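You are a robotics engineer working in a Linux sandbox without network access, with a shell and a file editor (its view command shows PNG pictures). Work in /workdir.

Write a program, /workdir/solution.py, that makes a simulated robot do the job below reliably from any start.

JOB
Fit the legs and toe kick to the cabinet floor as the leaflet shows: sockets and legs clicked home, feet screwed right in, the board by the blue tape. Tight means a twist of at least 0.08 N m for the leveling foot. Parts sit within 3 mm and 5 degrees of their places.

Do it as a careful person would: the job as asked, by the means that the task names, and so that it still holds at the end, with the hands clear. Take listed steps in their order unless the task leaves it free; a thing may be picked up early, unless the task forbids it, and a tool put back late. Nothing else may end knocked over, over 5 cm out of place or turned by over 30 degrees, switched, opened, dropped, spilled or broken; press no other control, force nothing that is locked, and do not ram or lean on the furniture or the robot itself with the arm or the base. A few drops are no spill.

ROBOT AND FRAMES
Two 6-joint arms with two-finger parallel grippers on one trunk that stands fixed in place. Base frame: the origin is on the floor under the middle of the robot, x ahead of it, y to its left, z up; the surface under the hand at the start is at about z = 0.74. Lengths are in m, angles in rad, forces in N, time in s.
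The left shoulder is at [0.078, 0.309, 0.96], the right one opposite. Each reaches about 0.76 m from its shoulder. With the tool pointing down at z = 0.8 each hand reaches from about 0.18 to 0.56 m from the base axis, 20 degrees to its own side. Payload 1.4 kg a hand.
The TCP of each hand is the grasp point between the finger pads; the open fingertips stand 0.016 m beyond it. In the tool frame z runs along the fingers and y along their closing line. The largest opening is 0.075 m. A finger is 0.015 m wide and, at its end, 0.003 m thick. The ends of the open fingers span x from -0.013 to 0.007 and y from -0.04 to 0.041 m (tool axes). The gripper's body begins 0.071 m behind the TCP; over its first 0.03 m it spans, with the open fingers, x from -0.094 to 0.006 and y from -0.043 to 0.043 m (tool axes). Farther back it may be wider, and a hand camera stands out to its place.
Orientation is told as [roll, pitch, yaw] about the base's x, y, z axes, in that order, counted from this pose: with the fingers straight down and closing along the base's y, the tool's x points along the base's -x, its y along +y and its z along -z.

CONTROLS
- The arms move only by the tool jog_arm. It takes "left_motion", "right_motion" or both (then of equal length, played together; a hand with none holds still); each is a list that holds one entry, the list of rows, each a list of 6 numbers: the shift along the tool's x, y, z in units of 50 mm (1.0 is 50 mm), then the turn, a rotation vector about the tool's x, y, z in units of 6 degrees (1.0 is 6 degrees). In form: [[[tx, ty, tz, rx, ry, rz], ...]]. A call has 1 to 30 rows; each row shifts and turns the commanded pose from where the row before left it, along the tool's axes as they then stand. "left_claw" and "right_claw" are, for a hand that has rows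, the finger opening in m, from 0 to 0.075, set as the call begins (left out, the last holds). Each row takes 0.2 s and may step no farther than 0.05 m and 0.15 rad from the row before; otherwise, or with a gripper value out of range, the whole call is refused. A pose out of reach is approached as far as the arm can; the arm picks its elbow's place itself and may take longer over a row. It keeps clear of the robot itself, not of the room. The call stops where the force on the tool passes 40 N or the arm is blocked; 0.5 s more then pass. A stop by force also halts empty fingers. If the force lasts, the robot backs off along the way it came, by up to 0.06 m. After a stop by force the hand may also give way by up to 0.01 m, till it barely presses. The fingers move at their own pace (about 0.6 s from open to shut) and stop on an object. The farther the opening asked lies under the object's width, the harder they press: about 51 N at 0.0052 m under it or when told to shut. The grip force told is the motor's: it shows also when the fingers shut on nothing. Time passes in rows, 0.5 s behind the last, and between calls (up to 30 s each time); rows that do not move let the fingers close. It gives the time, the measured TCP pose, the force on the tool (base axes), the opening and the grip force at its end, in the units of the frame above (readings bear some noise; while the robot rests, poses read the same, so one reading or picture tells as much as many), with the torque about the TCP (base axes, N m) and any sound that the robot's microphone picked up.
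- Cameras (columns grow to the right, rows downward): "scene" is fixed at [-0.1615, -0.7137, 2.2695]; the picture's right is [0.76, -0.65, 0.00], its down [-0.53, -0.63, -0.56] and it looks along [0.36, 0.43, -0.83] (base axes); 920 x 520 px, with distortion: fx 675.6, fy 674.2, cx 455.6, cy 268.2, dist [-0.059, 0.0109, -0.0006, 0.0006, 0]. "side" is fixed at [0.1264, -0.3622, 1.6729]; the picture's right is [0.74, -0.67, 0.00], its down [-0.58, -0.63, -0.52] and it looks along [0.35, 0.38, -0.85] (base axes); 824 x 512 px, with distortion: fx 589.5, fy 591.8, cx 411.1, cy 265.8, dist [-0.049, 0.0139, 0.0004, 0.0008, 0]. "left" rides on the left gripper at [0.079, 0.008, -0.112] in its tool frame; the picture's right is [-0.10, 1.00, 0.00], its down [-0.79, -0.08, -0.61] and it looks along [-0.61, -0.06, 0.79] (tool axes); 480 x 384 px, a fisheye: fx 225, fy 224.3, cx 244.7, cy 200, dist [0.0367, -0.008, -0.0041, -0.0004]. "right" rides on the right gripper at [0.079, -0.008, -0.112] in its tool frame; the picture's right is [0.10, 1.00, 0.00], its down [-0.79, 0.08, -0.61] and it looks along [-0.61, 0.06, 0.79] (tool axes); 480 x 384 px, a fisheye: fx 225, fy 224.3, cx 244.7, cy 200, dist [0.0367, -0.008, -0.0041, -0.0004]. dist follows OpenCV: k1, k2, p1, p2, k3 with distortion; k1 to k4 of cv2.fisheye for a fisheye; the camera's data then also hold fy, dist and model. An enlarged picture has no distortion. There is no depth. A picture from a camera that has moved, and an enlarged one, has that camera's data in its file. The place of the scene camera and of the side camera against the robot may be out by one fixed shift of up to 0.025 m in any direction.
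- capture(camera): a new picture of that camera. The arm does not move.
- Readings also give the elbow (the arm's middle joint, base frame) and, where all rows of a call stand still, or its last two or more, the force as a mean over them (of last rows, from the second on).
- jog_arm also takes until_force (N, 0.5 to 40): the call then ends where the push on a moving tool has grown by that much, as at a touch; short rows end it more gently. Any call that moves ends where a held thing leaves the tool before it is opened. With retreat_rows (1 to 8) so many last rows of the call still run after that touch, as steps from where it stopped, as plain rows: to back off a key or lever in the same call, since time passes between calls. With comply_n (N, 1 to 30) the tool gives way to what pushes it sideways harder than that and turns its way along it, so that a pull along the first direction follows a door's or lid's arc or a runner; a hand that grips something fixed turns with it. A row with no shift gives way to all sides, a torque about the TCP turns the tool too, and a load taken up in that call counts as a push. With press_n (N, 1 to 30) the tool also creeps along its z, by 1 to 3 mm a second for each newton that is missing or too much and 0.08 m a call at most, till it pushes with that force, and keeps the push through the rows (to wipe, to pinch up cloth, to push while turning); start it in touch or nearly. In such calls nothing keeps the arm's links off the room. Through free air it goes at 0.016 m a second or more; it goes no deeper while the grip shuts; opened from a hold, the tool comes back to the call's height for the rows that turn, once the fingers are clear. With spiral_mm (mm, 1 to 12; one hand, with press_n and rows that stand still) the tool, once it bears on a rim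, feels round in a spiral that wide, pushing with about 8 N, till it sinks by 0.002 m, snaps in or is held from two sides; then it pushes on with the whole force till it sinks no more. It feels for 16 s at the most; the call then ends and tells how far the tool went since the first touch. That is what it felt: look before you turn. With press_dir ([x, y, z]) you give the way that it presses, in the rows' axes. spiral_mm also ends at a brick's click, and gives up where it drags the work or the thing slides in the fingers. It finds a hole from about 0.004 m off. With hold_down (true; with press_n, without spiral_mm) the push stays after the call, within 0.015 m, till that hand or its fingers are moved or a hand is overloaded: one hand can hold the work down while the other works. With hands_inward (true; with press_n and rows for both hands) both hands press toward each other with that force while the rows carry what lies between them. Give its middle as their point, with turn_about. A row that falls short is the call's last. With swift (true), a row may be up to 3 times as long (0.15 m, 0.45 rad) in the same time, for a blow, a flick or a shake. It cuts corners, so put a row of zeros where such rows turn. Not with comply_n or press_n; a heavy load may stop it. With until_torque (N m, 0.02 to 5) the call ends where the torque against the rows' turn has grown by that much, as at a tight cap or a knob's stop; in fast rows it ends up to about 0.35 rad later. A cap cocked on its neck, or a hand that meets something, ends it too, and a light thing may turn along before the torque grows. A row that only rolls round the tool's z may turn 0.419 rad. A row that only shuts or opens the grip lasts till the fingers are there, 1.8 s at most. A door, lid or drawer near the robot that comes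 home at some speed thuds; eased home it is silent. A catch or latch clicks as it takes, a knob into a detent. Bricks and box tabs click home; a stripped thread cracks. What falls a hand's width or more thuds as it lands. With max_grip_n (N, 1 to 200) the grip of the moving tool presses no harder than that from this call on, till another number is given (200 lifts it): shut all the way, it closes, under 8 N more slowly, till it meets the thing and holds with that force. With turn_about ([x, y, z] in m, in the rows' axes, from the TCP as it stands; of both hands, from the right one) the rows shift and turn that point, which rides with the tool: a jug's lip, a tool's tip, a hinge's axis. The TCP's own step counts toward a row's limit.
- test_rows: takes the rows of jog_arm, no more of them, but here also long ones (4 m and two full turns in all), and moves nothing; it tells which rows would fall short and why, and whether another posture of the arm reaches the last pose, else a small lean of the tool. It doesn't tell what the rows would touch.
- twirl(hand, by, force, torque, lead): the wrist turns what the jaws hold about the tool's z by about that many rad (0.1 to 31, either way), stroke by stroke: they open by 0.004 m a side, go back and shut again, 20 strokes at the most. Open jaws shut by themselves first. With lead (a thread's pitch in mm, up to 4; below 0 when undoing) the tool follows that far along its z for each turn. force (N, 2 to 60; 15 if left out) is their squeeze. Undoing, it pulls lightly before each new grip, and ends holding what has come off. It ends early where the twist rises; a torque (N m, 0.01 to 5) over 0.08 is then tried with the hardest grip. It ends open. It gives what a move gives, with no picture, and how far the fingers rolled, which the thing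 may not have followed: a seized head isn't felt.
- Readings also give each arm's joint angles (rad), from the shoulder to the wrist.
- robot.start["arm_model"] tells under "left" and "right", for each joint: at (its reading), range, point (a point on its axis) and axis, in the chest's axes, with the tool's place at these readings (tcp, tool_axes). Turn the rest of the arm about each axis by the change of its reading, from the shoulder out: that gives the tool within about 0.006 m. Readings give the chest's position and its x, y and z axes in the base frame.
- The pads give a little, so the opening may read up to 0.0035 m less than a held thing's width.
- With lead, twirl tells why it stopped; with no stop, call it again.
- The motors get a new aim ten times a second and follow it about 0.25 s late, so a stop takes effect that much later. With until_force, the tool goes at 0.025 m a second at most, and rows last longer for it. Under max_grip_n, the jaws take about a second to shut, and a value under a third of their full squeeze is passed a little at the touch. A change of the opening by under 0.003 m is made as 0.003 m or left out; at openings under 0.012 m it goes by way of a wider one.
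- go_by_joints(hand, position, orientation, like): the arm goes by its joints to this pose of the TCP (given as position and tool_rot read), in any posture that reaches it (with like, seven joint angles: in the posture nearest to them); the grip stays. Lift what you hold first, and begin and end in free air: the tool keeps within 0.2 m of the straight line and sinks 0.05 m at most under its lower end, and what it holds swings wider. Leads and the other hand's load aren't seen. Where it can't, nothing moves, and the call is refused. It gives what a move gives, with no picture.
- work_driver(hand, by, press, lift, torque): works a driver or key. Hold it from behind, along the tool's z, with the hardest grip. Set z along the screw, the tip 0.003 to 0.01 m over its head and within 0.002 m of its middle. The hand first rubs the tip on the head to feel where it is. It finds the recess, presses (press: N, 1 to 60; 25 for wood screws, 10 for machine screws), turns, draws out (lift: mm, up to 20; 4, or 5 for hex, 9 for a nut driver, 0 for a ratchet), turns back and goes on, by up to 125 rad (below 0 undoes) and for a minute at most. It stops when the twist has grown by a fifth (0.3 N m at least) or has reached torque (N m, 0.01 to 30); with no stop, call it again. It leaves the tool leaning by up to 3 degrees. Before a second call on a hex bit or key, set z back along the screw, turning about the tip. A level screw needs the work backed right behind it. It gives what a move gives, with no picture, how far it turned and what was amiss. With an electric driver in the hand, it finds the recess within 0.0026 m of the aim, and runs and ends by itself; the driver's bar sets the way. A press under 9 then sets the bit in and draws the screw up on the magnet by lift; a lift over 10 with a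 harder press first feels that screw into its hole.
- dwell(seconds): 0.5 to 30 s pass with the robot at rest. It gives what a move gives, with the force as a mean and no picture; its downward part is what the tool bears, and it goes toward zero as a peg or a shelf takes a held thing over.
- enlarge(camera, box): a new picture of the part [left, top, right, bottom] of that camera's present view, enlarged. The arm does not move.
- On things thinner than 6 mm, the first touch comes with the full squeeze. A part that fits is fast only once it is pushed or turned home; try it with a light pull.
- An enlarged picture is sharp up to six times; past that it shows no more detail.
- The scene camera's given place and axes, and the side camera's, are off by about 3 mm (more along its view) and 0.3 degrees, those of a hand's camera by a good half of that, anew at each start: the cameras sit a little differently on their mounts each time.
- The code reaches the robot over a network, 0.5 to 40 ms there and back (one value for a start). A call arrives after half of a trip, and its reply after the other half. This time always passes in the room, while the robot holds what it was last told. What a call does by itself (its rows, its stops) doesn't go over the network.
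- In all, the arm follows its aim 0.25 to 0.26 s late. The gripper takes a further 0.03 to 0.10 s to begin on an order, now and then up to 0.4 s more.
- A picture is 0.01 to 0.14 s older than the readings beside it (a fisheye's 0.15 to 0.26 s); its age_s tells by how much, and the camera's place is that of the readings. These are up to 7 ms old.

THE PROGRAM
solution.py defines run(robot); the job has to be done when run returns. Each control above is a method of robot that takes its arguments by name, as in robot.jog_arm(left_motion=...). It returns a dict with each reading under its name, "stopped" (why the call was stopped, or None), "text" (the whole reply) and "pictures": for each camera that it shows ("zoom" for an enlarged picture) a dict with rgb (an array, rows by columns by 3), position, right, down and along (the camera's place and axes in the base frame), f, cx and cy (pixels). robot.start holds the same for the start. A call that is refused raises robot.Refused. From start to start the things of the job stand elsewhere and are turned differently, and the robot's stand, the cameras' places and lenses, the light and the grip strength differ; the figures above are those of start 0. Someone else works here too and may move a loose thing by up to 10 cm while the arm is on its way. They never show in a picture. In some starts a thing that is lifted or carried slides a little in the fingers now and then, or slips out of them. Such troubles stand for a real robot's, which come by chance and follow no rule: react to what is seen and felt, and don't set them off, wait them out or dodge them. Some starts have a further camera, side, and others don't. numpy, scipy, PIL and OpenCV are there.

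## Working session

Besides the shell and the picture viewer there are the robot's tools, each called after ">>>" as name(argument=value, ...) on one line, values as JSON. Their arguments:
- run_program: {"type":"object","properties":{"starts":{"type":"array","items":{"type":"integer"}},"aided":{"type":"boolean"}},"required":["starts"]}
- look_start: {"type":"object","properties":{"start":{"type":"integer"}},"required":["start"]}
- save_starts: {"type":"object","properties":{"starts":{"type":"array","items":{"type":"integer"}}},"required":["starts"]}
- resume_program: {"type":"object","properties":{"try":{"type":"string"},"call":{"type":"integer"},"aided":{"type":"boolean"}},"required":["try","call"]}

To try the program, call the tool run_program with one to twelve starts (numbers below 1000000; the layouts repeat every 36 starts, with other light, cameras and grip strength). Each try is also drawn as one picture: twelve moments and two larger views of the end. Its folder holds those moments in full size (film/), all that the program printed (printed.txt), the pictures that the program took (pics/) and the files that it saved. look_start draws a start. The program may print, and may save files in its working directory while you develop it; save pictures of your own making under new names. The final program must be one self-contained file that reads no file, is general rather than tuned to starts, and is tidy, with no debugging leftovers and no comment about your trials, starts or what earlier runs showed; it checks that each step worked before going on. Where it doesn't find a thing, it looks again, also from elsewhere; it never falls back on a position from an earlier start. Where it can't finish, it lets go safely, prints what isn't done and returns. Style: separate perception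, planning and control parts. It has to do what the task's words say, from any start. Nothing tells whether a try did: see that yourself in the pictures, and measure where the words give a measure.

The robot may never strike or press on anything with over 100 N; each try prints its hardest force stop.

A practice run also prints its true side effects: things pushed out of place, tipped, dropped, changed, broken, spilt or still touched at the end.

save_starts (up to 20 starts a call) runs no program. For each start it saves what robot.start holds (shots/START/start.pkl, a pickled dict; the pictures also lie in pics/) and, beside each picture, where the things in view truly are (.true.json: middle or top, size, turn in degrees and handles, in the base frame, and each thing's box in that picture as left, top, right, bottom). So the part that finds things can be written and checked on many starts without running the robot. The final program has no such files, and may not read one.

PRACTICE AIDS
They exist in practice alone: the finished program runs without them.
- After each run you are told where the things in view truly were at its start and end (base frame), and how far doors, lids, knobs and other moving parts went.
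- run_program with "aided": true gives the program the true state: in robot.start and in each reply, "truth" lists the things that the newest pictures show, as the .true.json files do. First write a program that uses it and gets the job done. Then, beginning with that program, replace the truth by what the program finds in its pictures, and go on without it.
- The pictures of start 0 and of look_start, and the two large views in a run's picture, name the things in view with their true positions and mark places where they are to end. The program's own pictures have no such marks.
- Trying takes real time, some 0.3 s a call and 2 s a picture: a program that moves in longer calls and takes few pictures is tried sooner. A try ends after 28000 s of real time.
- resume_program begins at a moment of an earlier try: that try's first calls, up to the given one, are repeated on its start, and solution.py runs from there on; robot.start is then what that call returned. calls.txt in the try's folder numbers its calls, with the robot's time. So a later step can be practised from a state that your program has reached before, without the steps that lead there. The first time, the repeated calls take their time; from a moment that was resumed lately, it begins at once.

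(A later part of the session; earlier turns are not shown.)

```bash
cd /workdir && cat src/c_plan.py
```

```text
# ======================================================================================
# Planning
# ======================================================================================

SLACK = 0.08  # joint travel kept in reserve
HOVER = 30 * MM  # height from which a part is approached
CAMERA = np.array([79, 0, -112]) * MM  # about where the hand's camera sits in the tool frame


def grasp_pose(height, pitch, depth, spin=0.0):
    """The tool's pose in a part's frame when the pads touch it at that height, depth past the TCP."""
    return turn("z", spin) @ shift(0, 0, height) @ turn("y", -pitch) @ FINGERS_DOWN @ shift(1 * MM, 0, -depth)


class Grasps:
    """The ways to hold a shape. poses[hold, spin] is the tool's pose in the shape's frame.

    A hold fixes the band that is gripped and the pitch of the fingers against the shape's axis. A band is given by
    its height, its width, the depth of the pads' touch (all in millimetres) and an extra cost. A round shape may be
    taken and set down at any spin about its axis; for another, the spin is part of the hold.
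    """

    def __init__(self, shape, bands, pitches):
        holds = list(itertools.product(bands, pitches))
        poses = np.array([grasp_pose(height * MM, pitch * DEG, depth * MM, SPINS) for (height, _, depth, _), pitch in holds])
        widths, costs = np.array([(width * MM, extra) for (_, width, _, extra), _ in holds]).T
        if not shape.round:
            poses, costs, widths = poses.reshape(-1, 1, 4, 4), costs.repeat(len(SPINS)), widths.repeat(len(SPINS))
        free = []
        for pose, width in zip(poses[:, 0], widths):
            balls = hand_balls(width + 6 * MM)
            free.append((shape.distance(apply(pose, balls[:, :3])) - balls[:, 3]).min() > 1.5 * MM)
        self.poses, self.costs, self.widths = poses[free], costs[free], widths[free]
        self.blind = unit(place_of(self.poses[:, 0] @ shift(*CAMERA)) - shape.middle)[:, 2] > np.cos(15 * DEG)  # it hides its own place


SPINS = np.arange(0, 360, 15) * DEG
PITCHES = [-50, -40, -30, -20, -10, 0, 10, 20, 28, 36, 44, 50, 55, 59, 64]
SIDEWAYS = [-135, -120, -105, -90, -75, -60, 70, 80, 90, 105, 120, 130, 140, 150]
GRASPS = {
    SOCKET: Grasps(SOCKET, [(33, 42, 6, 0), (36, 42, 9, 0.3), (16, 54, 10, 5)], PITCHES + SIDEWAYS + [180]),
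    FOOT: Grasps(FOOT, [(31.5, 50.5, 5, 0), (33, 50.5, 11, 1.5), (12, 22, 10, 5)], PITCHES + SIDEWAYS + [180]),
    LEG: Grasps(LEG, [(66, 32, 7, 0), (54, 32, 7, 0.1), (36, 32, 7, 0.3)], PITCHES + SIDEWAYS),
    CLIP: Grasps(CLIP, [(14, 51, 7, 0), (15, 51, 11, 1.5)], PITCHES),
}
STAGES = [(x, y) for x in (-100, -50, 0, 50, 100) for y in (-85, -20, 45)] + [(-165, 0), (165, 0)]
WIDE_STAGES = [(-60, -45), (60, -45), (-60, 35), (60, 35)]
BORES = {CLIP: (21.5 * MM, 18 * MM), SOCKET: (16.4 * MM, 43 * MM), FOOT: (15.7 * MM, 38 * MM), LEG: (11.5 * MM, 80 * MM)}
HANDLING = 4.0  # cost of setting a part down and taking it again


def squared(thing):
    """The pose of a thing; a round one that is not upright is spun so that its y axis is level."""
    axis = thing.pose[:3, 2]
    if not thing.shape.round or abs(axis[2]) > 0.97:
        return thing.pose
    return shift(*place_of(thing.pose)) @ turn("z", np.arctan2(axis[1], axis[0])) @ turn("y", np.arccos(axis[2]))


def spun_like(pose, model):
    """The pose, spun about its z axis to come as near as it can to the model's orientation."""
    result = moved(model, np.r_[0, 0, 0, turn_between(model[:3, 2], pose[:3, 2])])
    result[:3, 3] = place_of(pose)
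    return result


@dataclass
class Load:
    """A thing in the hand, with its pose in the tool frame."""
    thing: Thing
    seat: np.ndarray
    width: float


@dataclass
class Move:
    """One hand takes a thing by a grasp and brings it to the goal: its home, or else a stage on the way."""
    cost: float
    arm: object
    thing: Thing
    grasp: np.ndarray
    width: float
    goal: np.ndarray
    final: bool


def opening_for(width, tight=False):
    return min(WIDEST, width + (10 if tight else 20) * MM)


PARKED = np.array([-1.0, -0.15, 1.8, 1.25, np.pi / 2, 0.0])


def link_balls(linkage, joints):
    """Centres and radii of balls along the forearm and the wrist."""
    places = linkage.joint_places(joints)
    shares = np.array([(1, 0, 0), (0.75, 0.25, 0), (0.5, 0.5, 0), (0.25, 0.75, 0), (0, 1, 0), (0, 0, 1)])
    return shares @ places, np.full(len(shares), 42 * MM)


class Planner:
    def __init__(self, world, arms):
        self.world, self.arms = world, arms
        self.random = np.random.default_rng(1)

    def clearance(self, arm, joints, opening, without=(), load=None, limit=40 * MM, alone=False):
        """For each row of joints, the least gap between the arm, with its load, and everything else.

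        If it is to work alone, the other arm is thought to be parked.
        """
        tools = arm.linkage.true_pose(joints)
        balls = hand_balls(opening)
        balls[len(FINGER_BALLS) * 2:, 3] += 4 * MM
        if load:
            edges = load.thing.shape.edges[:, :3]
            balls = np.vstack([balls, np.pad(apply(load.seat, edges[::1 + len(edges) // 150]), ((0, 0), (0, 1)))])
        links, link_radii = link_balls(arm.linkage, joints)
        points = np.concatenate([apply(tools, balls[:, :3]), links], 1)
        radii = np.broadcast_to(np.r_[balls[:, 3], link_radii], points.shape[:2])
        heights = points[..., 2] - radii
        gaps = np.clip(heights - self.world.ground, np.minimum(heights - TABLE_Z, 3 * MM), limit)
        low, high = points.min((0, 1)), points.max((0, 1))
        for thing in self.world.things(without):
            corners = apply(thing.pose, thing.shape.corners)
            start, end = corners.min(0) - limit - 45 * MM, corners.max(0) + limit + 45 * MM
            if (start < high).all() and (end > low).all():
                near = ((points > start) & (points < end)).all(-1)
                gap = thing.shape.distance(apply(inverse(thing.pose), points[near])) - radii[near]
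                gaps[near] = np.minimum(gaps[near], gap)
        gaps = gaps.min(1)
        hand = slice(2 * len(FINGER_BALLS) - 1, -len(link_radii))
        for other in self.arms:
            joints_now = joints if other is arm else (PARKED if alone and not other.load else other.joints)[None]
            elbow, base = other.linkage.joint_places(joints_now)[:, :1], other.linkage.base
            bodies = base - [0, 0, 0.05] + np.linspace(0, 1, 5)[:, None] * (elbow - base + [0, 0, 0.05])
            if other is not arm:
                other_hand = apply(other.linkage.true_pose(joints_now), np.vstack([BODY_BALLS[[1, 10, 12, 14, 19], :3], np.zeros(3)]))
                bodies = np.concatenate([bodies, link_balls(other.linkage, joints_now)[0], other_hand], 1)
            mine = hand if other is arm else slice(hand.start, None)
            distances = np.linalg.norm(points[:, mine, None] - bodies[:, None], axis=-1) - radii[:, mine, None]
            gaps = np.minimum(gaps, distances.min((1, 2)) - 50 * MM)
        return gaps

    def pose_costs(self, arm, tools, opening, rise, without=(), reserve=1.0):
        """Cost of having the tool at each pose and going straight up from it; infinite where that can't be.

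        A plan keeps the whole reserve of joint travel and room; a move that is under way may use some of it up.
        """
        joints = arm.linkage.read_joints(np.stack([tools, shift(0, 0, rise / 2) @ tools, shift(0, 0, rise) @ tools]))
        room = arm.linkage.slack(joints).min(0)
        costs, able = np.full(room.shape, np.inf), (room > reserve * SLACK) & (tools[..., 2, 2] < -0.3)
        if able.any():
            joints = joints[:, able]
            gaps = self.clearance(arm, joints.reshape(-1, 6), opening, without, limit=12 * MM, alone=True).reshape(3, -1).min(0)
            bend = joints[..., 2].min(0) - Linkage.BEND
            lean = np.arccos(-tools[able][:, 2, 2].clip(-1, 1))
            awkward = (6 * np.maximum(0.35 - room[able], 0) ** 2 + 4 * np.maximum(0.7 - bend, 0) ** 2 + 80 * np.maximum(0.45 - bend, 0) ** 2
                       + 0.1 * joints[0, :, 5] ** 2 + 0.5 * (joints[0, :, 4] - np.pi / 2) ** 2 + (lean / (40 * DEG)) ** 2)
            costs[able] = np.where(gaps > (3 * reserve - 1.5) * MM, awkward + ((12 * MM - gaps) / (6 * MM)) ** 2, np.inf)
        return costs

    def roomy_costs(self, arm, tools, width, rise, without=(), reserve=1.0):
        """Costs of tool poses round a thing of that width, and the opening that goes with each."""
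        openings = np.array([opening_for(width), opening_for(width, tight=True)])
        costs = np.array([self.pose_costs(arm, tools, opening, rise, without, reserve) for opening in openings])
        costs[1] += 1.5
        return costs.min(0), openings[costs.argmin(0)]

    def grasp_costs(self, arm, thing, pose, rise, tight=False):
        """Cost of each hold and spin on the thing, were it at the pose."""
        grasps = GRASPS[thing.shape]
        costs = np.full(grasps.poses.shape[:2], np.inf)
        for width in np.unique(grasps.widths):
            rows = grasps.widths == width
            tools = pose @ grasps.poses[rows]
            costs[rows] = (self.roomy_costs(arm, tools, width, rise, [thing])[0] if tight else
                           self.pose_costs(arm, tools, opening_for(width), rise, [thing]))
        return costs

    def stages(self, thing, lying=False):
        """Free poses on the panel in which a part can be set down."""
        shape, poses = thing.shape, []
        tilts = [tilt for tilt in shape.tilts if 1 < tilt < 2] if lying else [0.0]
        yaws = np.arange(0, 360, 30 if lying else 360 if shape.round else 45) * DEG
        for spot, tilt, yaw in itertools.product(WIDE_STAGES if lying else STAGES, tilts, yaws):
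            pose = shape.resting(apply(self.world.panel.pose, np.r_[spot, 0] * MM), PANEL_Z, tilt, yaw)
            points = apply(pose, shape.corners)
            if all(other.shape.distance(apply(inverse(other.pose), points)).min() > 20 * MM
                   for other in self.world.things([thing, self.world.panel])):
                poses.append(pose)
        return poses

    def next_move(self, things, home, shuffle=0.0):
        """The first move on the cheapest way of one of the things to the home pose, by up to three stages; None if there is none.

        Costs are shaken by the shuffle, so that another way is tried after a setback.
        """
        grasps, sample_part = GRASPS[things[0].shape], things[0]

        def table(thing, pose, rise, tight=False):
            costs = np.array([self.grasp_costs(arm, thing, pose, rise, tight) for arm in self.arms])
            return costs + shuffle * (self.random.random(costs.shape) + self.random.random(costs.shape[:2] + (1,)))

        takes = np.array([table(thing, squared(thing), HOVER, True) for thing in things]) + grasps.costs[:, None]
        goals = [home]
        puts = [table(sample_part, home, DEPTH[sample_part.shape] + 20 * MM, True).min(-1) + grasps.blind * DEPTH[sample_part.shape] / (15 * MM)]
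        ahead = [1.5 * puts[0]]
        for lying in (False, True):
            if (takes.min(-1)[:, None] + ahead).min() < HANDLING * (1.5 + lying):
                break
            stages = self.stages(sample_part, lying)
            goals += stages
            puts += [table(sample_part, pose, HOVER).min(-1) + lying for pose in stages]
            ahead = np.array([1.5 * puts[0]] + [np.inf + put for put in puts[1:]])
            for _ in range(3):
                onward = (np.array(puts) + grasps.costs + ahead.min(0)).min((1, 2))
                ahead[1:] = (np.array(puts) + HANDLING + onward[:, None, None])[1:]
        totals = takes + np.min(ahead, 0)[..., None]
        if np.isinf(totals.min()):
            return None
        which, side, hold, spin = np.unravel_index(totals.argmin(), totals.shape)
        goal = np.array(ahead)[:, side, hold].argmin()
        things[which].pose = squared(things[which])
        return Move(totals.min(), self.arms[side], things[which], grasps.poses[hold, spin], grasps.widths[hold], goals[goal], goal == 0)

    def spin_for(self, arm, goal, rise):
        """The goal pose of the arm's load, spun as suits the arm best, and the opening with which to let go there."""
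        load = arm.load
        goals = goal @ turn("z", np.arange(0, 360, 5 if load.thing.shape.round else 360) * DEG)
        costs, openings = self.roomy_costs(arm, goals @ inverse(load.seat), load.width, rise, reserve=0.0)
        if np.isinf(costs.min()):
            raise Setback(f"the {load.thing.shape.name} sits awry in the hand")
        return goals[costs.argmin()], openings[costs.argmin()]

    def resting_place(self, arm):
        """The stage on which the arm can best set its load down."""
        load, spins = arm.load, turn("z", SPINS if arm.load.thing.shape.round else np.zeros(1))
        for lying in (False, True):
            stages = self.stages(load.thing, lying)
            costs = [self.roomy_costs(arm, stage @ spins @ inverse(load.seat), load.width, 22 * MM, reserve=0.3)[0].min()
                     for stage in stages]
            if np.isfinite(costs).any():
                return stages[np.argmin(costs)]
        raise Setback(f"there is no place to set the {load.thing.shape.name} down")

    def stroke(self, foot):
        """The arm, the grasp at the start and the angle of the longest clockwise stroke on a fitted foot."""
        step, best = 5 * DEG, (-np.inf,)
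        spins = -np.arange(0, 4 * np.pi - 1e-6, step)
        for arm, pitch in itertools.product(self.arms, np.arange(-20, 41, 5) * DEG):
            grasps = grasp_pose(FOOT_GRIP, pitch, 5 * MM, spins[:len(spins) // 2])
            costs = np.tile(self.pose_costs(arm, foot.pose @ grasps, opening_for(FOOT_WIDTH), 12 * MM, [foot]), 2)
            for first, count in itertools.product(range(len(grasps)), range(7, 26, 3)):
                merit = 2.5 * np.log(count - 1) - costs[first:first + count].mean() - 0.5 * costs[first:first + count].max()
                if merit > best[0]:
                    best = merit, arm, grasps[first], (count - 1) * step
        if len(best) == 1:
            raise Setback("no hand can turn the foot")
        return best[1:]

    def rake(self, things):
        """A thing, an arm, the pose in which its shut fingers hook that thing, and the shift that draws it nearer."""
        best = (np.inf,)
        for thing, arm in itertools.product(things, self.arms):
            bearing = np.arctan2(*(thing.middle - arm.linkage.base)[1::-1])
            for heading in bearing + np.array([0, -15, 15, -30, 30]) * DEG:
                outward, axis = np.array([np.cos(heading), np.sin(heading), 0]), thing.pose[:3, 2]
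                if abs(axis[2]) > 0.8 and thing.shape in BORES:
                    radius, height = BORES[thing.shape]
                    hooks = [apply(thing.pose, height * UP) - radius * outward]
                else:
                    across = unit(np.cross(axis, UP)) * np.sign(np.cross(axis, UP) @ outward)
                    hooks = [thing.middle + along * MM * axis + 16 * MM * unit(0.7 * across + UP) for along in (-25, 0, 25)]
                tools = np.array([shift(*hook) @ turn("z", heading) @ turn("y", -pitch * DEG) @ FINGERS_DOWN
                                  @ shift(-6 * MM, 0, -5 * MM) @ turn("z", roll * DEG) for hook, pitch, roll in
                                  itertools.product(hooks, (40, 48, 54, 60, 66), (-90, -60, -30, 0, 30, 60, 90))])
                for length in (70 * MM, 50 * MM, 30 * MM):
                    draw = shift(*-length * outward)
                    points = np.vstack([apply(shift(*-share * length * outward) @ thing.pose, thing.shape.corners) for share in (0.5, 1)])
                    gap = min(other.shape.distance(apply(inverse(other.pose), points)).min() for other in self.world.things([thing]))
                    costs = (sum(self.pose_costs(arm, poses, 0.0, 25 * MM, [thing]) for poses in (tools, draw @ tools))
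                             + 300 * max(8 * MM - gap, 0) - 30 * length + 4 * abs(heading - bearing) + self.random.random(len(tools)))
                    if costs.min() < best[0]:
                        best = costs.min(), thing, arm, tools[costs.argmin()], -length * outward
        if len(best) == 1:
            raise Setback(f"a {things[0].shape.name} is out of reach")
        return best[1:]

    def board_move(self, board, home):
        """The board's move, and the skewed grasp with which it is first taken.

        Far out, the fingers can't stand parallel to the board: it is pinched askew and swings into line as it rises.
        """
        best, contact = (np.inf,), shift(0, 0, 70 * MM)
        skews, leans = np.arange(-36, 37, 4) * DEG, np.arange(-5, 5.1, 1) * DEG
        for arm, along, spin, pitch in itertools.product(self.arms, np.arange(-120, 121, 30) * MM, (0, np.pi), np.arange(-40, 61, 10) * DEG):
            grasp = shift(along, 0, 0) @ grasp_pose(70 * MM, pitch, 4 * MM, spin)
            puts = self.pose_costs(arm, home @ turn("x", leans) @ grasp, 30 * MM, DEPTH[BOARD] + 8 * MM, [board]) + (leans / (2.5 * DEG)) ** 2
            if np.isfinite(puts.min()):
                pinches = contact @ turn("x", skews) @ inverse(contact) @ grasp
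                takes = self.pose_costs(arm, board.pose @ pinches, 60 * MM, 30 * MM, [board]) + (skews / (16 * DEG)) ** 2
                cost = puts.min() + takes.min() + (along / (50 * MM)) ** 2 + self.random.random() / 2
                if cost < best[0]:
                    goal = home @ turn("x", leans[puts.argmin()])
                    best = cost, Move(cost, arm, board, grasp, 12 * MM, goal, True), pinches[takes.argmin()]
        if len(best) == 1:
            raise Setback("no way was found to bring the board to its place")
        return best[1:]

    @staticmethod
    def above(arm, tool, rise):
        """The tool's pose, raised by as much of the rise as the arm can."""
        poses = shift(0, 0, np.linspace(0, rise, 12)) @ tool
        slack = arm.linkage.slack(arm.linkage.read_joints(poses))
        return poses[np.flatnonzero(slack >= min(SLACK / 2, slack[0]))[-1]]

    def route(self, arm, goal, opening):
        """Joint angles along a free way from where the arm is to the goal's joint angles, with the gaps on it."""
        linkage, start = arm.linkage, arm.joints

        def lifted(joints, rise, pull):
            pose = linkage.forward(joints)
            inward = unit((linkage.base - place_of(pose)) * [1, 1, 0])
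            for extra in np.arange(0, 0.13, 0.02):
                result = linkage.backward(shift(*(rise * UP + (pull + extra) * inward)) @ pose)
                if linkage.slack(result) > min(SLACK, linkage.slack(joints)):
                    return result
            return joints

        def weigh(vias):
            corners = np.array([start, *vias, goal])
            way = np.vstack([np.linspace(a, b, 2 + int(np.abs(b - a).max() / 0.06 + 60 * np.linalg.norm(
                place_of(linkage.forward(a)) - place_of(linkage.forward(b)))), endpoint=False) for a, b in zip(corners, corners[1:])] + [goal])
            gaps = self.clearance(arm, way, opening, load=arm.load)
            steps = np.linalg.norm(twist_between(linkage.forward(way[:-1]), linkage.forward(way[1:])) * [1, 1, 1, 0.12, 0.12, 0.12], axis=1)
            tight = min(gaps[0] - 1.5 * MM, gaps[-1] - 1.5 * MM, 5 * MM) - gaps.min()
            return steps @ (1 + ((40 * MM - gaps[1:]) / (9 * MM)) ** 2) + (tight > 0) * (20 + 1000 * tight), way, gaps

        ways = [weigh([])]
        if ways[0][2].min() < 35 * MM:
            lifts = [(0.04, 0), (0.08, 0), (0.13, 0), (0.08, 0.06), (0.16, 0.1)]
            ends = [[lifted(joints, *lift) for lift in lifts] for joints in (start, goal)]
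            ways += [weigh([a, b]) for a, b in zip(*ends)] + [weigh([a]) for a in ends[0][:3] + ends[1][:3]]
            for _ in range(60):
                if min(way[0] for way in ways) < 20:
                    break
                a, b = (end[self.random.integers(len(lifts))] for end in ends)
                middle = np.clip((a + b) / 2 + self.random.normal(0, 0.35, 6), Linkage.LOW + SLACK, Linkage.HIGH - SLACK)
                ways.append(weigh([a, middle, b]))
        cost, way, gaps = min(ways, key=lambda way: way[0])
        if cost > 30:
            raise Setback(f"the {arm.side} arm has no free way")
        return way, gaps

    def viewpoint(self, arm, point, distance, bearing=0.0, slant=25 * DEG, roll=0.0, hiders=(), alone=True):
        """Joint angles from which the hand's camera shows the point clear of the fingers and of the hiders.

        The sight should run outward from the shoulder, turned by the bearing and slanted from the vertical.
        """
        outward = np.arctan2(*(point - arm.linkage.base)[1::-1])
        wishes = np.array([bearing, slant, roll, distance])
        offsets = np.array(list(itertools.product(np.arange(-60, 61, 15) * DEG, np.arange(-24, 49, 8) * DEG,
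                                                  np.arange(-40, 41, 20) * DEG, distance * np.array([-0.3, -0.15, 0, 0.15, 0.3, 0.5]))))
        bearings, slants, rolls, distances = (wishes + offsets).T
        cameras = (shift(*point) @ turn("z", outward + bearings) @ turn("y", -slants) @ FINGERS_DOWN @ turn("z", np.pi / 2 + rolls)
                   @ shift(0, 0, -distances) @ turn("x", -22 * DEG))
        joints = arm.linkage.read_joints(cameras @ inverse(arm.mount))
        costs = ((offsets / [45 * DEG, 20 * DEG, 40 * DEG, 0.25 * distance]) ** 2).sum(1)
        for thing in hiders:
            local = inverse(thing.pose)
            costs += 10 * (thing.shape.entry(apply(local, point), (place_of(cameras) - point) @ thing.pose[:3, :3], -10 * MM) < 1)
        able = np.flatnonzero(arm.linkage.slack(joints) > 1.5 * SLACK)
        able = able[np.argsort(costs[able])[:150]]
        if len(able):
            gaps = self.clearance(arm, joints[able], WIDEST, load=arm.load, alone=alone)
            if gaps.max() > 25 * MM:
                best = able[np.argmax(gaps > 25 * MM)]
                return costs[best], joints[best]
        return np.inf, None
```

```bash
cd /workdir && cat src/d_act.py
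```

```text
# ======================================================================================
# Control
# ======================================================================================

# Radians by which each joint gives under a newton metre: in its motor, and in its link, where no reading shows it.
MOTOR_GIVE = 1 / np.array([400, 350, 350, 13, 13, 13])
LINK_GIVE = np.array([1, 1, 1, 0, 0, 0]) / 1000


class Arm:
    """Moves one arm and reads its senses. aim is the pose that its motors were last told."""

    def __init__(self, robot, side):
        self.robot, self.side, self.linkage = robot, side, Linkage(side)
        self.load, self.clicks = None, 0
        self.note(robot.start)
        self.aim, self.lag, self.bend = self.read_pose, np.zeros(6), np.zeros(6)
        picture = robot.capture(camera=side)["pictures"][side]
        self.mount = inverse(self.read_pose) @ picture_pose(picture)
        self.lens = View(picture, self.linkage, self.mount, self.width)

    def call(self, control, **arguments):
        try:
            return getattr(self.robot, control)(**arguments)
        except self.robot.Refused as refusal:
            raise Setback(f"the robot refused a call ({refusal})") from refusal

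    def note(self, reply):
        def reading(name):
            return reply.get(f"{self.side}_{name}")

        self.read_pose = shift(*reading("position"))
        self.read_pose[:3, :3] = Rotation.from_euler("xyz", reading("tool_rot")).as_matrix() @ FINGERS_DOWN[:3, :3]
        self.force, self.torque = np.array(reading("mean force") or reading("force")), np.array(reading("wrist_torque"))
        self.width, self.joints = reading("width"), self.linkage.backward(self.read_pose)
        self.clicks += str(reply.get("heard")).count("snap") - str(reply.get("heard")).count("pop")

    @property
    def pose(self):
        return self.linkage.true_pose(self.joints - self.bend)

    def play(self, poses, claw=None, rest=2, **options):
        """Send the motors' aim through these poses, a row each. Returns why it stopped early, if it did."""
        corners = [self.aim, *poses]
        poses = [pose for start, end in zip(corners, corners[1:]) for pose in between(start, end, 45 * MM, 0.145)] or [self.aim]
        poses += poses[-1:] * rest
        if claw is not None:
            options[f"{self.side}_claw"] = float(np.clip(claw, 0, WIDEST))
        for first in range(0, len(poses), 30):
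            chunk = np.array(poses[first:first + 30])
            steps = inverse(np.concatenate([self.aim[None], chunk[:-1]])) @ chunk
            rows = np.c_[place_of(steps) / (50 * MM), rotation_vector(steps) / (6 * DEG)].round(6)
            reply = self.call("jog_arm", **{f"{self.side}_motion": [rows.tolist()]}, **options)
            self.note(reply)
            self.aim = self.read_pose if reply["stopped"] else chunk[-1]
            if reply["stopped"]:
                return reply["stopped"]
        return None

    def glide(self, aim, step=12 * MM, **options):
        """Take the motors' aim straight to a new one."""
        return self.play(between(self.aim, aim, step, 5 * step), **options)

    def reading_at(self, pose):
        return self.linkage.forward(self.linkage.read_joints(pose))

    def steer(self, pose, step=12 * MM, dip=0.0, **options):
        """Move by as much as the tool is off the pose, whatever lies between the motors' aim and their reading.

        With a dip the tool comes down from at least that far above, so that the joints' friction has the same sense each time.
        """
        aim = moved(self.aim, twist_between(self.read_pose, self.reading_at(pose)))
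        if not dip:
            return self.glide(aim, step, **options)
        above = shift(0, 0, max(dip, self.aim[2, 3] - aim[2, 3] - 3 * MM)) @ aim
        return self.play(between(self.aim, above, step, 5 * step) + between(above, aim, step, 5 * step), **options)

    def tare(self):
        """Take note of the motors' lag while the tool touches nothing."""
        self.lag = twist_between(self.read_pose, self.aim)

    def bear(self, poses, pushes, point, lags, **options):
        """Lead the hand through poses while it pushes with a point of its tool frame: the aim leads by as much as the joints give."""
        aims = []
        for pose, push, lag in zip(poses, pushes, lags):
            joints = self.linkage.read_joints(pose)
            torques = self.linkage.torques(joints, push, point)
            self.bend = LINK_GIVE * torques
            aims.append(moved(self.linkage.forward(joints + MOTOR_GIVE * torques + self.bend), lag))
        return self.play(between(self.aim, aims[0], (3 + np.linalg.norm(pushes[0]) / 5) * MM, 4 * DEG) + aims[1:], **options)

    def relax(self):
        """Take the push off whatever the hand bears on."""
        for _ in range(2):
            aim, self.bend = moved(self.linkage.forward(self.joints - self.bend), self.lag), np.zeros(6)
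            self.glide(aim, step=8 * MM, rest=0)

    def grip(self, force=200):
        self.play([], claw=0.0, rest=4, max_grip_n=force)

    def holds(self, width):
        return -4.5 * MM < self.width - width < 3 * MM

    def body(self):
        """The arm as things that may stand in the other camera's way."""
        links = link_balls(self.linkage, self.joints)[0]
        return [Thing(HAND, self.pose)] + [Thing(LINK, shift(*centre)) for centre in links]

    def travel(self, way, gaps, claw=None):
        """Follow a row of joint angles, slowly where the gaps are small."""
        if np.linalg.norm(place_of(self.aim) - place_of(self.read_pose)) > 6 * MM:
            self.aim = self.read_pose
        poses = self.linkage.forward(way)
        twists = twist_between(poses[:-1], poses[1:])
        lengths = np.maximum(np.linalg.norm(twists[:, :3], axis=1), 0.25 * np.linalg.norm(twists[:, 3:], axis=1))
        rows = np.r_[0, np.cumsum(lengths / np.clip(0.8 * np.minimum(gaps[:-1], gaps[1:]), 8 * MM, 30 * MM))]
        marks = np.linspace(0, rows[-1], 2 + int(rows[-1]))[1:]
        poses = self.linkage.forward(np.stack([np.interp(marks, rows, angles) for angles in way.T], -1))
        stopped = self.play(poses, claw)
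        if stopped or np.linalg.norm(place_of(poses[-1]) - place_of(self.read_pose)) > 15 * MM:
            raise Setback(f"the {self.side} arm did not get through ({stopped})")

    def view(self, point=None, radius=0.0):
        """The whole picture of the hand's camera, or an enlarged one round a point."""
        if point is None:
            return View(self.call("capture", camera=self.side)["pictures"][self.side], self.linkage, self.mount, self.width)
        local = apply(inverse(self.linkage.camera_pose(self.joints, self.mount)), point)
        half = np.clip(radius * self.lens.focal[0] / np.linalg.norm(local), 30, 150)
        middle = np.clip(self.lens.pixels_of(local), half, self.lens.size - half)
        box = [int(round(side)) for side in (*(middle - half), *(middle + half))]
        return View(self.call("enlarge", camera=self.side, box=box)["pictures"]["zoom"], self.linkage, self.mount, self.width)


class Plunge:
    """A hand's straight way down from where it is. It pushes with a point that is given in its tool frame."""

    def __init__(self, arm, point, down=-UP):
        arm.tare()
        self.arm, self.point, self.down, self.start = arm, point, down, arm.pose

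    @property
    def depth(self):
        return (apply(self.arm.pose, self.point) - apply(self.start, self.point)) @ self.down

    def go(self, depth, force=0.0, asides=np.zeros((1, 3)), **options):
        """Go to a depth and push on from there; shifts to the side come with the push that it takes to slide."""
        poses = shift(*(depth * self.down + asides).T) @ self.start
        return self.arm.bear(poses, force * (self.down + asides / (6 * MM)), self.point, [self.arm.lag] * len(poses), **options)

    def press(self, force):
        """Raise the push step by step, to that force or until something clicks."""
        clicks = self.arm.clicks
        for push in np.minimum(np.arange(5, force + 10, 5), force):
            if self.arm.clicks > clicks or self.go(self.depth, push):
                return

    def wiggle(self, force, radius):
        """Circle under a push, so that a part that bears on a rim or is wedged finds its way in."""
        share = np.linspace(0, 1, 22)[:, None]
        asides = radius * np.sin(np.pi * share) ** 0.7 * np.c_[np.cos(5 * np.pi * share), np.sin(5 * np.pi * share), 0 * share]
        self.go(self.depth, force, asides)
        self.go(self.depth, force)


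class Crank:
    """A hand's clockwise swing round the axis of a foot's home, which is true to its camera's view at a few angles."""

    def __init__(self, arm, home, grasp, sweep, height):
        arm.tare()
        self.arm, self.home, self.grasp, self.sweep = arm, home, grasp, sweep
        self.point = apply(inverse(grasp), FOOT_GRIP * UP)
        self.angle, self.height, self.push, self.twists = 0.0, height, 0.0, [0.05]
        self.marks = np.linspace(0, sweep, 2 + int(sweep / (45 * DEG)))
        self.lags = np.tile(arm.lag, (len(self.marks), 1))

    def tool(self, home, angle, height):
        return home @ shift(0, 0, height) @ turn("z", -angle) @ self.grasp

    def swing(self, angle, height=None, **options):
        """Swing to an angle, and to the grasp on a foot that stands that high over its home."""
        count, height = 2 + int(abs(angle - self.angle) / (8 * DEG)), self.height if height is None else height
        angles, heights = np.linspace((self.angle, self.height), (angle, height), count).T
        lags = np.stack([np.interp(angles, self.marks, column) for column in self.lags.T], -1)
        self.angle, self.height = angle, height
        if self.arm.bear(self.tool(self.home, angles, heights), [-self.push * UP] * count, self.point, lags, **options):
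            raise Setback("the hand was stopped while it turned a foot")

    def miss(self, home):
        """The twist by which the hand is off its place round a home that its camera shows there."""
        return twist_between(self.arm.read_pose, self.arm.reading_at(self.tool(home, self.angle, self.height)))

    def rehearse(self, see_home):
        """Swing with open fingers, and learn at each mark how the aim must differ from the plan."""
        for gain, index in itertools.product((1.0, 0.5), np.roll(range(len(self.marks)), -1)):
            self.swing(self.marks[index])
            self.lags[slice(index, None) if index and gain == 1 else index] += gain * self.miss(see_home())

    def stroke(self, steps, push):
        """Grip the foot, turn it by each of the steps under a push, let go and swing back. Notes the twist after each step."""
        first = self.angle
        self.arm.grip(12 + 1.5 * push)
        if not self.arm.holds(FOOT_WIDTH):
            raise Setback("the fingers missed the foot")
        self.push = push
        for step in steps:
            self.swing(self.angle + step, max(self.height - step * THREAD_PITCH / (2 * np.pi), 0), rest=0)
            self.twists.append(self.arm.torque[2])
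        self.push = 0.0
        self.swing(self.angle - MOTOR_GIVE[5] * max(self.twists[-1] - 0.08, 0), rest=0)
        self.swing(self.angle, claw=opening_for(FOOT_WIDTH), rest=2)
        self.swing(first)

    @property
    def added_twist(self):
        """By how much the twist has lately stood over that of the free run."""
        return np.mean(self.twists[-2:]) - np.percentile(self.twists, 30)
```

```bash
cd /workdir && cat src/e_job.py
```

```text
class Scout:
    """Moves the arms through free air and keeps the world model true with their cameras."""

    # Spots to look at, in the panel's frame, and the kinds of part that are laid out there.
    PART_SPOTS = [((-0.33, -0.04), (SOCKET, LEG)), ((-0.33, 0.18), (SOCKET, LEG)), ((0.35, -0.04), (FOOT, CLIP)), ((0.35, 0.18), (FOOT, CLIP))]
    # Looks that show an arm's errors: place along the panel, distance, and bearing, slant and roll in degrees.
    TRIAL_LOOKS = [(0.05, 0.42, 0, 30, 0), (0.1, 0.33, 35, 25, -35), (0.1, 0.33, -35, 25, 35), (0.12, 0.3, 0, 55, 0),
                   (0.1, 0.3, 20, 10, 70), (0.1, 0.3, -20, 10, -70), (0.14, 0.26, 0, 15, 0), (0.24, 0.3, 0, 35, 0)]

    def __init__(self, world, arms, planner):
        self.world, self.arms, self.planner = world, arms, planner

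    def park(self, arm):
        if np.abs(arm.joints - PARKED).max() > 0.1:
            arm.travel(*self.planner.route(arm, PARKED, arm.width))

    def go(self, arm, joints, claw=None, alone=True):
        """Bring an arm to these joint angles; the other one first gets out of the way."""
        if self.world.panel:
            self.world.move_panel(level(self.world.panel.pose, PANEL_Z))
        for other in self.arms:
            if alone and other is not arm and not other.load:
                self.park(other)
        arm.travel(*self.planner.route(arm, joints, max(arm.width, claw or 0)), claw)

    def look_at(self, point, distance, arms=None, alone=True, **wishes):
        """Bring the best placed free hand's camera to bear on a point; returns the arm and its view, or None twice."""
        choices = [(*self.planner.viewpoint(arm, point, distance, alone=alone, **wishes), arm) for arm in arms or self.arms if not arm.load]
        _, joints, arm = min(choices, key=lambda choice: choice[0])
        if joints is None:
            return None, None
        self.go(arm, joints, WIDEST, alone)
        return arm, arm.view()

    def post_watcher(self, arm, point, distance, slant, hiders=()):
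        """Have the other hand's camera look along the panel at a point where this arm works; returns that other arm."""
        watcher = next(other for other in self.arms if other is not arm)
        outward = point - watcher.linkage.base
        along = self.world.panel.pose[:3, 0] * np.sign(self.world.panel.pose[:3, 0] @ (arm.linkage.base - watcher.linkage.base))
        hiders = [*hiders, *arm.body()] + [thing for thing in self.world.things() if thing.shape in (BOARD, LEAFLET, FOOT)]
        bearing = np.clip(wrap(np.arctan2(along[1], along[0]) - np.arctan2(outward[1], outward[0])), -60 * DEG, 60 * DEG)
        if not self.look_at(point, distance, [watcher], False, bearing=bearing, slant=slant, hiders=hiders)[1]:
            raise Setback(f"the {watcher.side} hand finds no place from which to watch")
        return watcher

    def on_panel(self, x, y, z=0.0):
        return apply(self.world.panel.pose, np.array([x, y, z]))

    # ---------------------------------------------------------------- the panel

    def find_panel(self):
        """Look over the table until the panel shows; returns the view and the sighting."""
        for slant, spot, arm in itertools.product((25, 40), [(0.42, 0.15), (0.42, -0.05), (0.42, 0.35)], self.arms):
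            view = None if arm.load else self.look_at(np.r_[spot, PANEL_Z], 0.5, [arm], slant=slant * DEG)[1]
            if view:
                sightings = [locate(view, PANEL, guess, camera_doubt(view, place_of(guess), 15, 3) + doubt(8, 1.5))
                             for guess in guess_panel(view)]
                best = max(sightings, key=lambda sighting: sighting.match * sighting.in_view)
                if best.good(0.6 if self.world.fitted else 0.7, 0.45):
                    return view, best
        raise Setback("the cabinet floor is not to be seen")

    def learn_arms(self):
        """Find the panel, and learn from looks at it where each hand truly is."""
        looks = [self.find_panel()]
        panel = self.world.panel = Thing(PANEL, calibrate(looks[0][1].pose, looks))
        self.guard_leaflet(panel.pose @ shift(0, 0.16, 0))
        for arm in sorted(self.arms, key=lambda arm: arm.linkage is not looks[0][0].linkage):
            side = np.sign(apply(inverse(panel.pose), arm.linkage.base)[0])
            for along, distance, *angles in self.TRIAL_LOOKS:
                wishes = dict(zip(("bearing", "slant", "roll"), np.array(angles) * DEG))
                view = self.look_at(self.on_panel(side * along, 0), distance, [arm], **wishes)[1]
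                if view:
                    known = sum(seen.linkage is arm.linkage for seen, _ in looks)
                    unsure = camera_doubt(view, place_of(panel.pose), *((18, 4), (12, 2.5), (7, 1.5))[min(known, 2)])
                    sighting = locate(view, PANEL, panel.pose, unsure)
                    if sighting.good(0.7, 0.3):
                        looks.append((view, sighting))
                        panel.pose = calibrate(panel.pose, looks)
            if sum(view.linkage is arm.linkage for view, _ in looks) < 3:
                raise Setback(f"the {arm.side} hand has too poor a view of the cabinet floor")

    def check_panel(self):
        """Look whether the panel has been moved, with the hands kept high."""
        with self.world.hands_over(0.12):
            arm, view = self.look_at(place_of(self.world.panel.pose), 0.42)
            if not view or not self.match_panel(arm, view):
                self.world.move_panel(self.find_panel()[1].pose)

    def in_the_way(self, arm, without=()):
        """The things that may hide something from an arm's camera."""
        for other in self.arms:
            if other.load:
                other.load.thing.pose = other.pose @ other.load.seat
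        things = self.world.things() + [other.load.thing for other in self.arms if other.load]
        things += [part for other in self.arms if other is not arm for part in other.body()]
        return [thing for thing in things if thing not in without and thing.shape not in (PANEL, RACK, LEAFLET)]

    def match_panel(self, arm, view):
        """Set the panel, with all that is fitted to it, where this view shows it; returns the sighting, or None."""
        guess, others = self.world.panel.pose, self.in_the_way(arm)
        for slide in (3, 14):
            unsure = camera_doubt(view, place_of(guess), 4, 0.8) + doubt((slide, slide, 0.1), (0.1, 0.1, slide / 4))
            sighting = locate(view, PANEL, guess, unsure, others)
            if sighting.good(0.62, 0.08):
                self.world.move_panel(sighting.pose)
                return sighting
        return None

    def sight_panel(self, arm, view):
        sighting = self.match_panel(arm, view)
        if not sighting:
            raise Setback("the cabinet floor is not where it was")
        return sighting

    # ---------------------------------------------------------------- the board and the leaflet

    def guard_leaflet(self, board_pose):
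        """Keep the hands out of all the room behind the board in which the leaflet may stand."""
        self.world.fixtures = [thing for thing in self.world.fixtures if thing.shape is not LEAFLET] + [
            Thing(LEAFLET, level(board_pose, TABLE_Z) @ shift(x, 0.045, 0) @ LEAFLET_LEAN) for x in (-0.1, 0.1)]

    def find_board(self):
        """Look for the board behind the panel."""
        self.world.loose = [thing for thing in self.world.loose if thing.shape is not BOARD]
        for distance, slant in ((0.42, 35), (0.5, 50), (0.35, 20)):
            arm, view = self.look_at(self.on_panel(0, 0.2), distance, slant=slant * DEG)
            if view:
                frame, others = level(self.world.panel.pose, TABLE_Z), self.in_the_way(arm)
                for x, y in itertools.product((0, -0.08, 0.08), (0.2, 0.16, 0.25, 0.3)):
                    guess = frame @ shift(x, y, 0)
                    unsure = camera_doubt(view, place_of(guess), 3, 0.6) + doubt((25, 18, 0.5), (0.5, 0.2, 5), frame)
                    sighting = locate(view, BOARD, guess, unsure, others)
                    if sighting.good(0.62, 0.35):
                        self.world.loose.append(Thing(BOARD, sighting.pose))
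                        return self.world.loose[-1]
        raise Setback("the board is not to be seen")

    def find_leaflet(self, board):
        frame = level(board.pose, TABLE_Z)
        self.guard_leaflet(frame)
        view = self.look_at(apply(frame, np.array([0, 0.14, 0.15])), 0.55, slant=65 * DEG)[1]
        if view:
            unsure = doubt((18, 15, 2), (1.5, 0.4, 4), frame)
            best = max((locate(view, LEAFLET, frame @ shift(x, 0.06, 0) @ LEAFLET_LEAN, unsure, [board]) for x in np.arange(-0.1, 0.11, 0.04)),
                       key=lambda sighting: sighting.match * sighting.in_view ** 0.3)
            if best.good(0.55, 0.25):
                self.world.fixtures = [thing for thing in self.world.fixtures if thing.shape is not LEAFLET] + [Thing(LEAFLET, best.pose)]

    # ---------------------------------------------------------------- the small parts

    def survey(self):
        """Find everything that is laid out on the table."""
        self.find_leaflet(self.find_board())
        for spot, shapes in self.PART_SPOTS:
            self.look_over(self.on_panel(*spot), shapes)
        rack = find_rack(self.world.panel, self.world.at_hand(SOCKET))
        if rack is not None:
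            self.world.fixtures += [Thing(RACK, rack), Thing(RACK, rack @ shift(RACK_SPAN, 0, 0))]
        self.find_missing()
        self.world.ground = TABLE_Z

    def missing(self):
        held = [arm.load.thing.shape for arm in self.arms if arm.load]
        return [shape for shape in (SOCKET, LEG, FOOT, CLIP) if self.world.missing(shape) > held.count(shape)]

    def find_missing(self, rounds=2):
        """Look for parts that are not accounted for: where one was last seen, then everywhere, and again from other sides."""
        near, self.world.last_seen = self.world.last_seen, None
        spots = [self.on_panel(x, y) for (x, y), _ in self.PART_SPOTS] + [self.on_panel(x, y) for x in (-0.12, 0.12) for y in (-0.04, 0.18)]
        if near is not None:
            spots = [np.r_[near[:2], PANEL_Z]] + sorted(spots, key=lambda spot: np.linalg.norm(spot - near))
        with self.world.hands_over(0.08):
            for attempt, spot in itertools.product(range(rounds), spots):
                if self.missing():
                    self.look_over(spot, self.missing(), bearing=self.planner.random.uniform(-0.8, 0.8) * (attempt > 0),
                                   slant=(22 + 15 * (attempt % 2)) * DEG)

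    def look_into(self, shape, hole):
        """See whether a part that was lost over its place stands in it."""
        home, near = self.world.home(shape, hole), self.world.last_seen
        if not self.world.missing(shape) or near is not None and np.linalg.norm((near - place_of(home))[:2]) > 60 * MM:
            return
        arm, view = self.look_at(apply(home, shape.middle), 0.3, slant=45 * DEG)
        if view:
            self.sight_panel(arm, view)
            guess, others = self.world.home(shape, hole) @ shift(0, 0, 6 * MM), self.in_the_way(arm)
            zoom = arm.view(apply(guess, shape.middle), shape.radius + 30 * MM)
            sighting = locate(zoom, shape, guess, doubt((1.5, 1.5, 5), (3, 3, 12)), others)
            if sighting.good(0.7, 0.25) and has_colour(zoom, shape, sighting.pose, others):
                self.world.loose.append(Thing(shape, sighting.pose))

    def look_over(self, spot, shapes, **wishes):
        """Enlarge each blot of the right colour round a spot, and note the parts that are found."""
        arm, view = self.look_at(spot, 0.36, **wishes)
        for group in ((SOCKET, LEG), (FOOT,), (CLIP,)) if view else ():
            tried = []
            while len(tried) < 12 and set(group) & set(shapes) & set(self.missing()):
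                others = self.in_the_way(arm)
                known = others + [thing for thing in self.world.fixtures if thing.shape is LEAFLET]
                seeds = [seed for seed in blobs(view, group[0], spot, 0.25, known)
                         if self.on_table(seed) and all(np.linalg.norm(seed - old) > 18 * MM for old in tried)]
                if not seeds:
                    break
                tried.append(seeds[0])
                support = self.world.support(seeds[0])
                seed = view.on_plane(view.project(seeds[0]), support + 22 * MM)
                zoom = arm.view(seed, 0.085)
                thing = identify(zoom, group, seed, support, others)
                if thing and thing.shape in self.missing() and all(np.linalg.norm(thing.middle - other.middle) > 25 * MM for other in others):
                    self.world.loose.append(thing)
                    if not thing.ends_known:
                        tell_ends(zoom, thing, others)

    def on_table(self, point):
        x, y, _ = apply(inverse(self.world.panel.pose), point)
        return -0.56 < x < 0.62 and -0.26 < y < 0.44

    def sight(self, arm, thing, millimetres=4.0):
        """Measure a loose thing anew. If it is gone, strike it off and look for it."""
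        others = self.in_the_way(arm, [thing])
        view = arm.view() if thing.shape is BOARD else arm.view(thing.middle, thing.shape.radius + 25 * MM)
        unsure = camera_doubt(view, thing.middle, millimetres, 0.6) + doubt((millimetres, millimetres, 0.5), (0.8, 0.8, millimetres))
        sighting = locate(view, thing.shape, thing.pose, unsure, others)
        if not sighting.good(0.5, 0.1):
            self.world.lose(thing)
            raise Setback(f"a {thing.shape.name} is not where it was")
        thing.pose = sighting.pose
        if not thing.ends_known:
            tell_ends(view, thing, others)

    def learn_ends(self, leg):
        """Look along a leg until it shows which of its ends is open."""
        axis = leg.pose[:3, 2]
        for aside, slant in itertools.product((0, 25, -25), (50, 35, 65)):
            if not leg.ends_known:
                arm = min(self.arms, key=lambda arm: np.linalg.norm(leg.middle - arm.linkage.base))
                bearing = wrap(2 * (np.arctan2(axis[1], axis[0]) - np.arctan2(*(leg.middle - arm.linkage.base)[1::-1]))) / 2
                if self.look_at(leg.middle, 0.26, [arm], bearing=bearing + aside * DEG, slant=slant * DEG)[1]:
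                    self.sight(arm, leg)

    # ---------------------------------------------------------------- the work in hand

    def sight_load(self, arm, view=None, fresh=False):
        """Measure how the held part sits between the fingers; returns whether the view shows it.

        Unless it is freshly taken, it keeps its seat as long as no other one fits the picture clearly better.
        """
        load = arm.load
        others, guess = self.in_the_way(arm, [load.thing]), arm.pose @ load.seat
        view = view or (arm.view() if load.thing.shape is BOARD else arm.view(load.thing.middle, load.thing.shape.radius + 15 * MM))

        def unsure(slide):
            return (doubt((2.5 * slide, min(1.5, 3 * slide), 2.5 * slide), np.array([1, 4, 1]) * slide, arm.pose)
                    + doubt(0.1, (0.1, 0.1, 4 * slide), guess))

        best = refine(view, load.thing.shape, guess, guess, unsure(0.6 if fresh else 0.12), others)
        for slide in (1, 3.5):
            if best.match + best.detail < 1.65 or fresh and slide == 1:
                other = locate(view, load.thing.shape, guess, unsure(slide), others)
                if other.match + other.detail > max(best.match + best.detail + (0.04 if fresh and slide == 1 else 0.25), 1.25):
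                    best = other
        if best.good(0.55, 0.08):
            load.seat, load.thing.pose = inverse(arm.pose) @ best.pose, best.pose
        return best.good(0.55, 0.08)

    def sight_fitted(self, arm, view, thing, lean=1.0, rise=0.3, spin=0.1):
        """Measure a fitted part, which may lean about its hole, stand high or be turned by so many degrees and millimetres."""
        unsure = pivot_doubt((thing.middle - place_of(self.world.panel.pose)) * UP, (1, 1, rise), (lean, lean, spin)) + doubt(0.5, 0.05)
        sighting = locate(view, thing.shape, thing.pose, unsure, self.in_the_way(arm, [thing]))
        if sighting.good(0.5, 0.05):
            thing.pose = sighting.pose
        return sighting.good(0.5, 0.05)

    def gauge(self, arm, hole, lean):
        """Measure the held part and what is to take it, which may lean by so many degrees; returns the part's home."""
        shape = arm.load.thing.shape
        panel = self.sight_panel(arm, arm.view())
        home = self.world.home(shape, hole)
        top, bottom = apply(arm.load.thing.pose, 2 * shape.middle[2] * UP), apply(home, (DEPTH[shape] - 20 * MM) * UP)
        zoom = arm.view((top + bottom) / 2, np.linalg.norm(top - bottom) / 2 + 35 * MM)
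        self.sight_load(arm, zoom)
        if shape is SOCKET:
            closer = refine(zoom, PANEL, panel.pose, panel.pose, panel.covariance, self.in_the_way(arm))
            if closer.good(0.6, 0):
                self.world.move_panel(closer.pose)
            return self.world.home(shape, hole)
        receiver = self.world.fitted[RECEIVER[shape], hole]
        receiver.pose = self.world.home(receiver.shape, hole)
        self.sight_fitted(arm, zoom, receiver, lean)
        home = home @ turn("z", CLIP_LEAD)
        return spun_like(receiver.pose @ shift(0, 0, HOME_HEIGHT[shape] - HOME_HEIGHT[receiver.shape]), home)

    def height_of_fitted(self, arm, shape, hole, rise=3.0):
        """Measure a part in its place; returns how far it stands over its home, or None if it is not seen there."""
        thing = self.world.fitted[shape, hole]
        self.sight_panel(arm, arm.view())
        before = thing.pose
        if not self.sight_fitted(arm, arm.view(thing.middle, shape.radius + 25 * MM), thing, 1.2, rise, 3.0):
            return None
        if shape.round:
            thing.pose = spun_like(thing.pose, before)
        return apply(inverse(self.world.home(shape, hole)), thing.middle)[2] - shape.middle[2]

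    def clip_turn(self, watcher, hole):
        """The clockwise angle that takes a fitted clip to its home; None if its channel is hidden."""
        self.sight_panel(watcher, watcher.view())
        clip, home = self.world.fitted[CLIP, hole], self.world.home(CLIP, hole)
        zoom = watcher.view(apply(home, CLIP.middle), 75 * MM)
        pose = find_channel(zoom, home, self.in_the_way(watcher, [clip]))
        if pose is None:
            return None
        clip.pose = pose
        self.sight_fitted(watcher, zoom, clip, lean=0.3, spin=4)
        return yaw_of(inverse(home) @ clip.pose)

    def gauge_board(self, arm, watcher):
        """Measure the held board with the other hand's camera and then with the holding hand's own."""
        load = arm.load
        self.sight_panel(arm, arm.view())
        local = inverse(self.world.panel.pose) @ arm.pose @ load.seat
        unsure, seen = doubt((8, 4, 5), (2, 2.5, 1), self.world.panel.pose), False
        for eye in (watcher, arm):
            view = eye.view(self.on_panel(0, 0.06, 0.03), 0.27) if eye is watcher else eye.view()
            self.sight_panel(eye, view)
            load.seat = inverse(arm.pose) @ self.world.panel.pose @ local
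            sighting = locate(view, BOARD, self.world.panel.pose @ local, unsure, self.in_the_way(eye, [load.thing]))
            if sighting.good(0.5, 0.05):
                local, unsure, seen = inverse(self.world.panel.pose) @ sighting.pose, sighting.covariance + doubt(0.4, 0.1), True
        load.thing.pose = self.world.panel.pose @ local
        load.seat = inverse(arm.pose) @ load.thing.pose
        if not seen:
            raise Setback("the board in the hand can't be made out")
        return self.world.home(BOARD, None)
```

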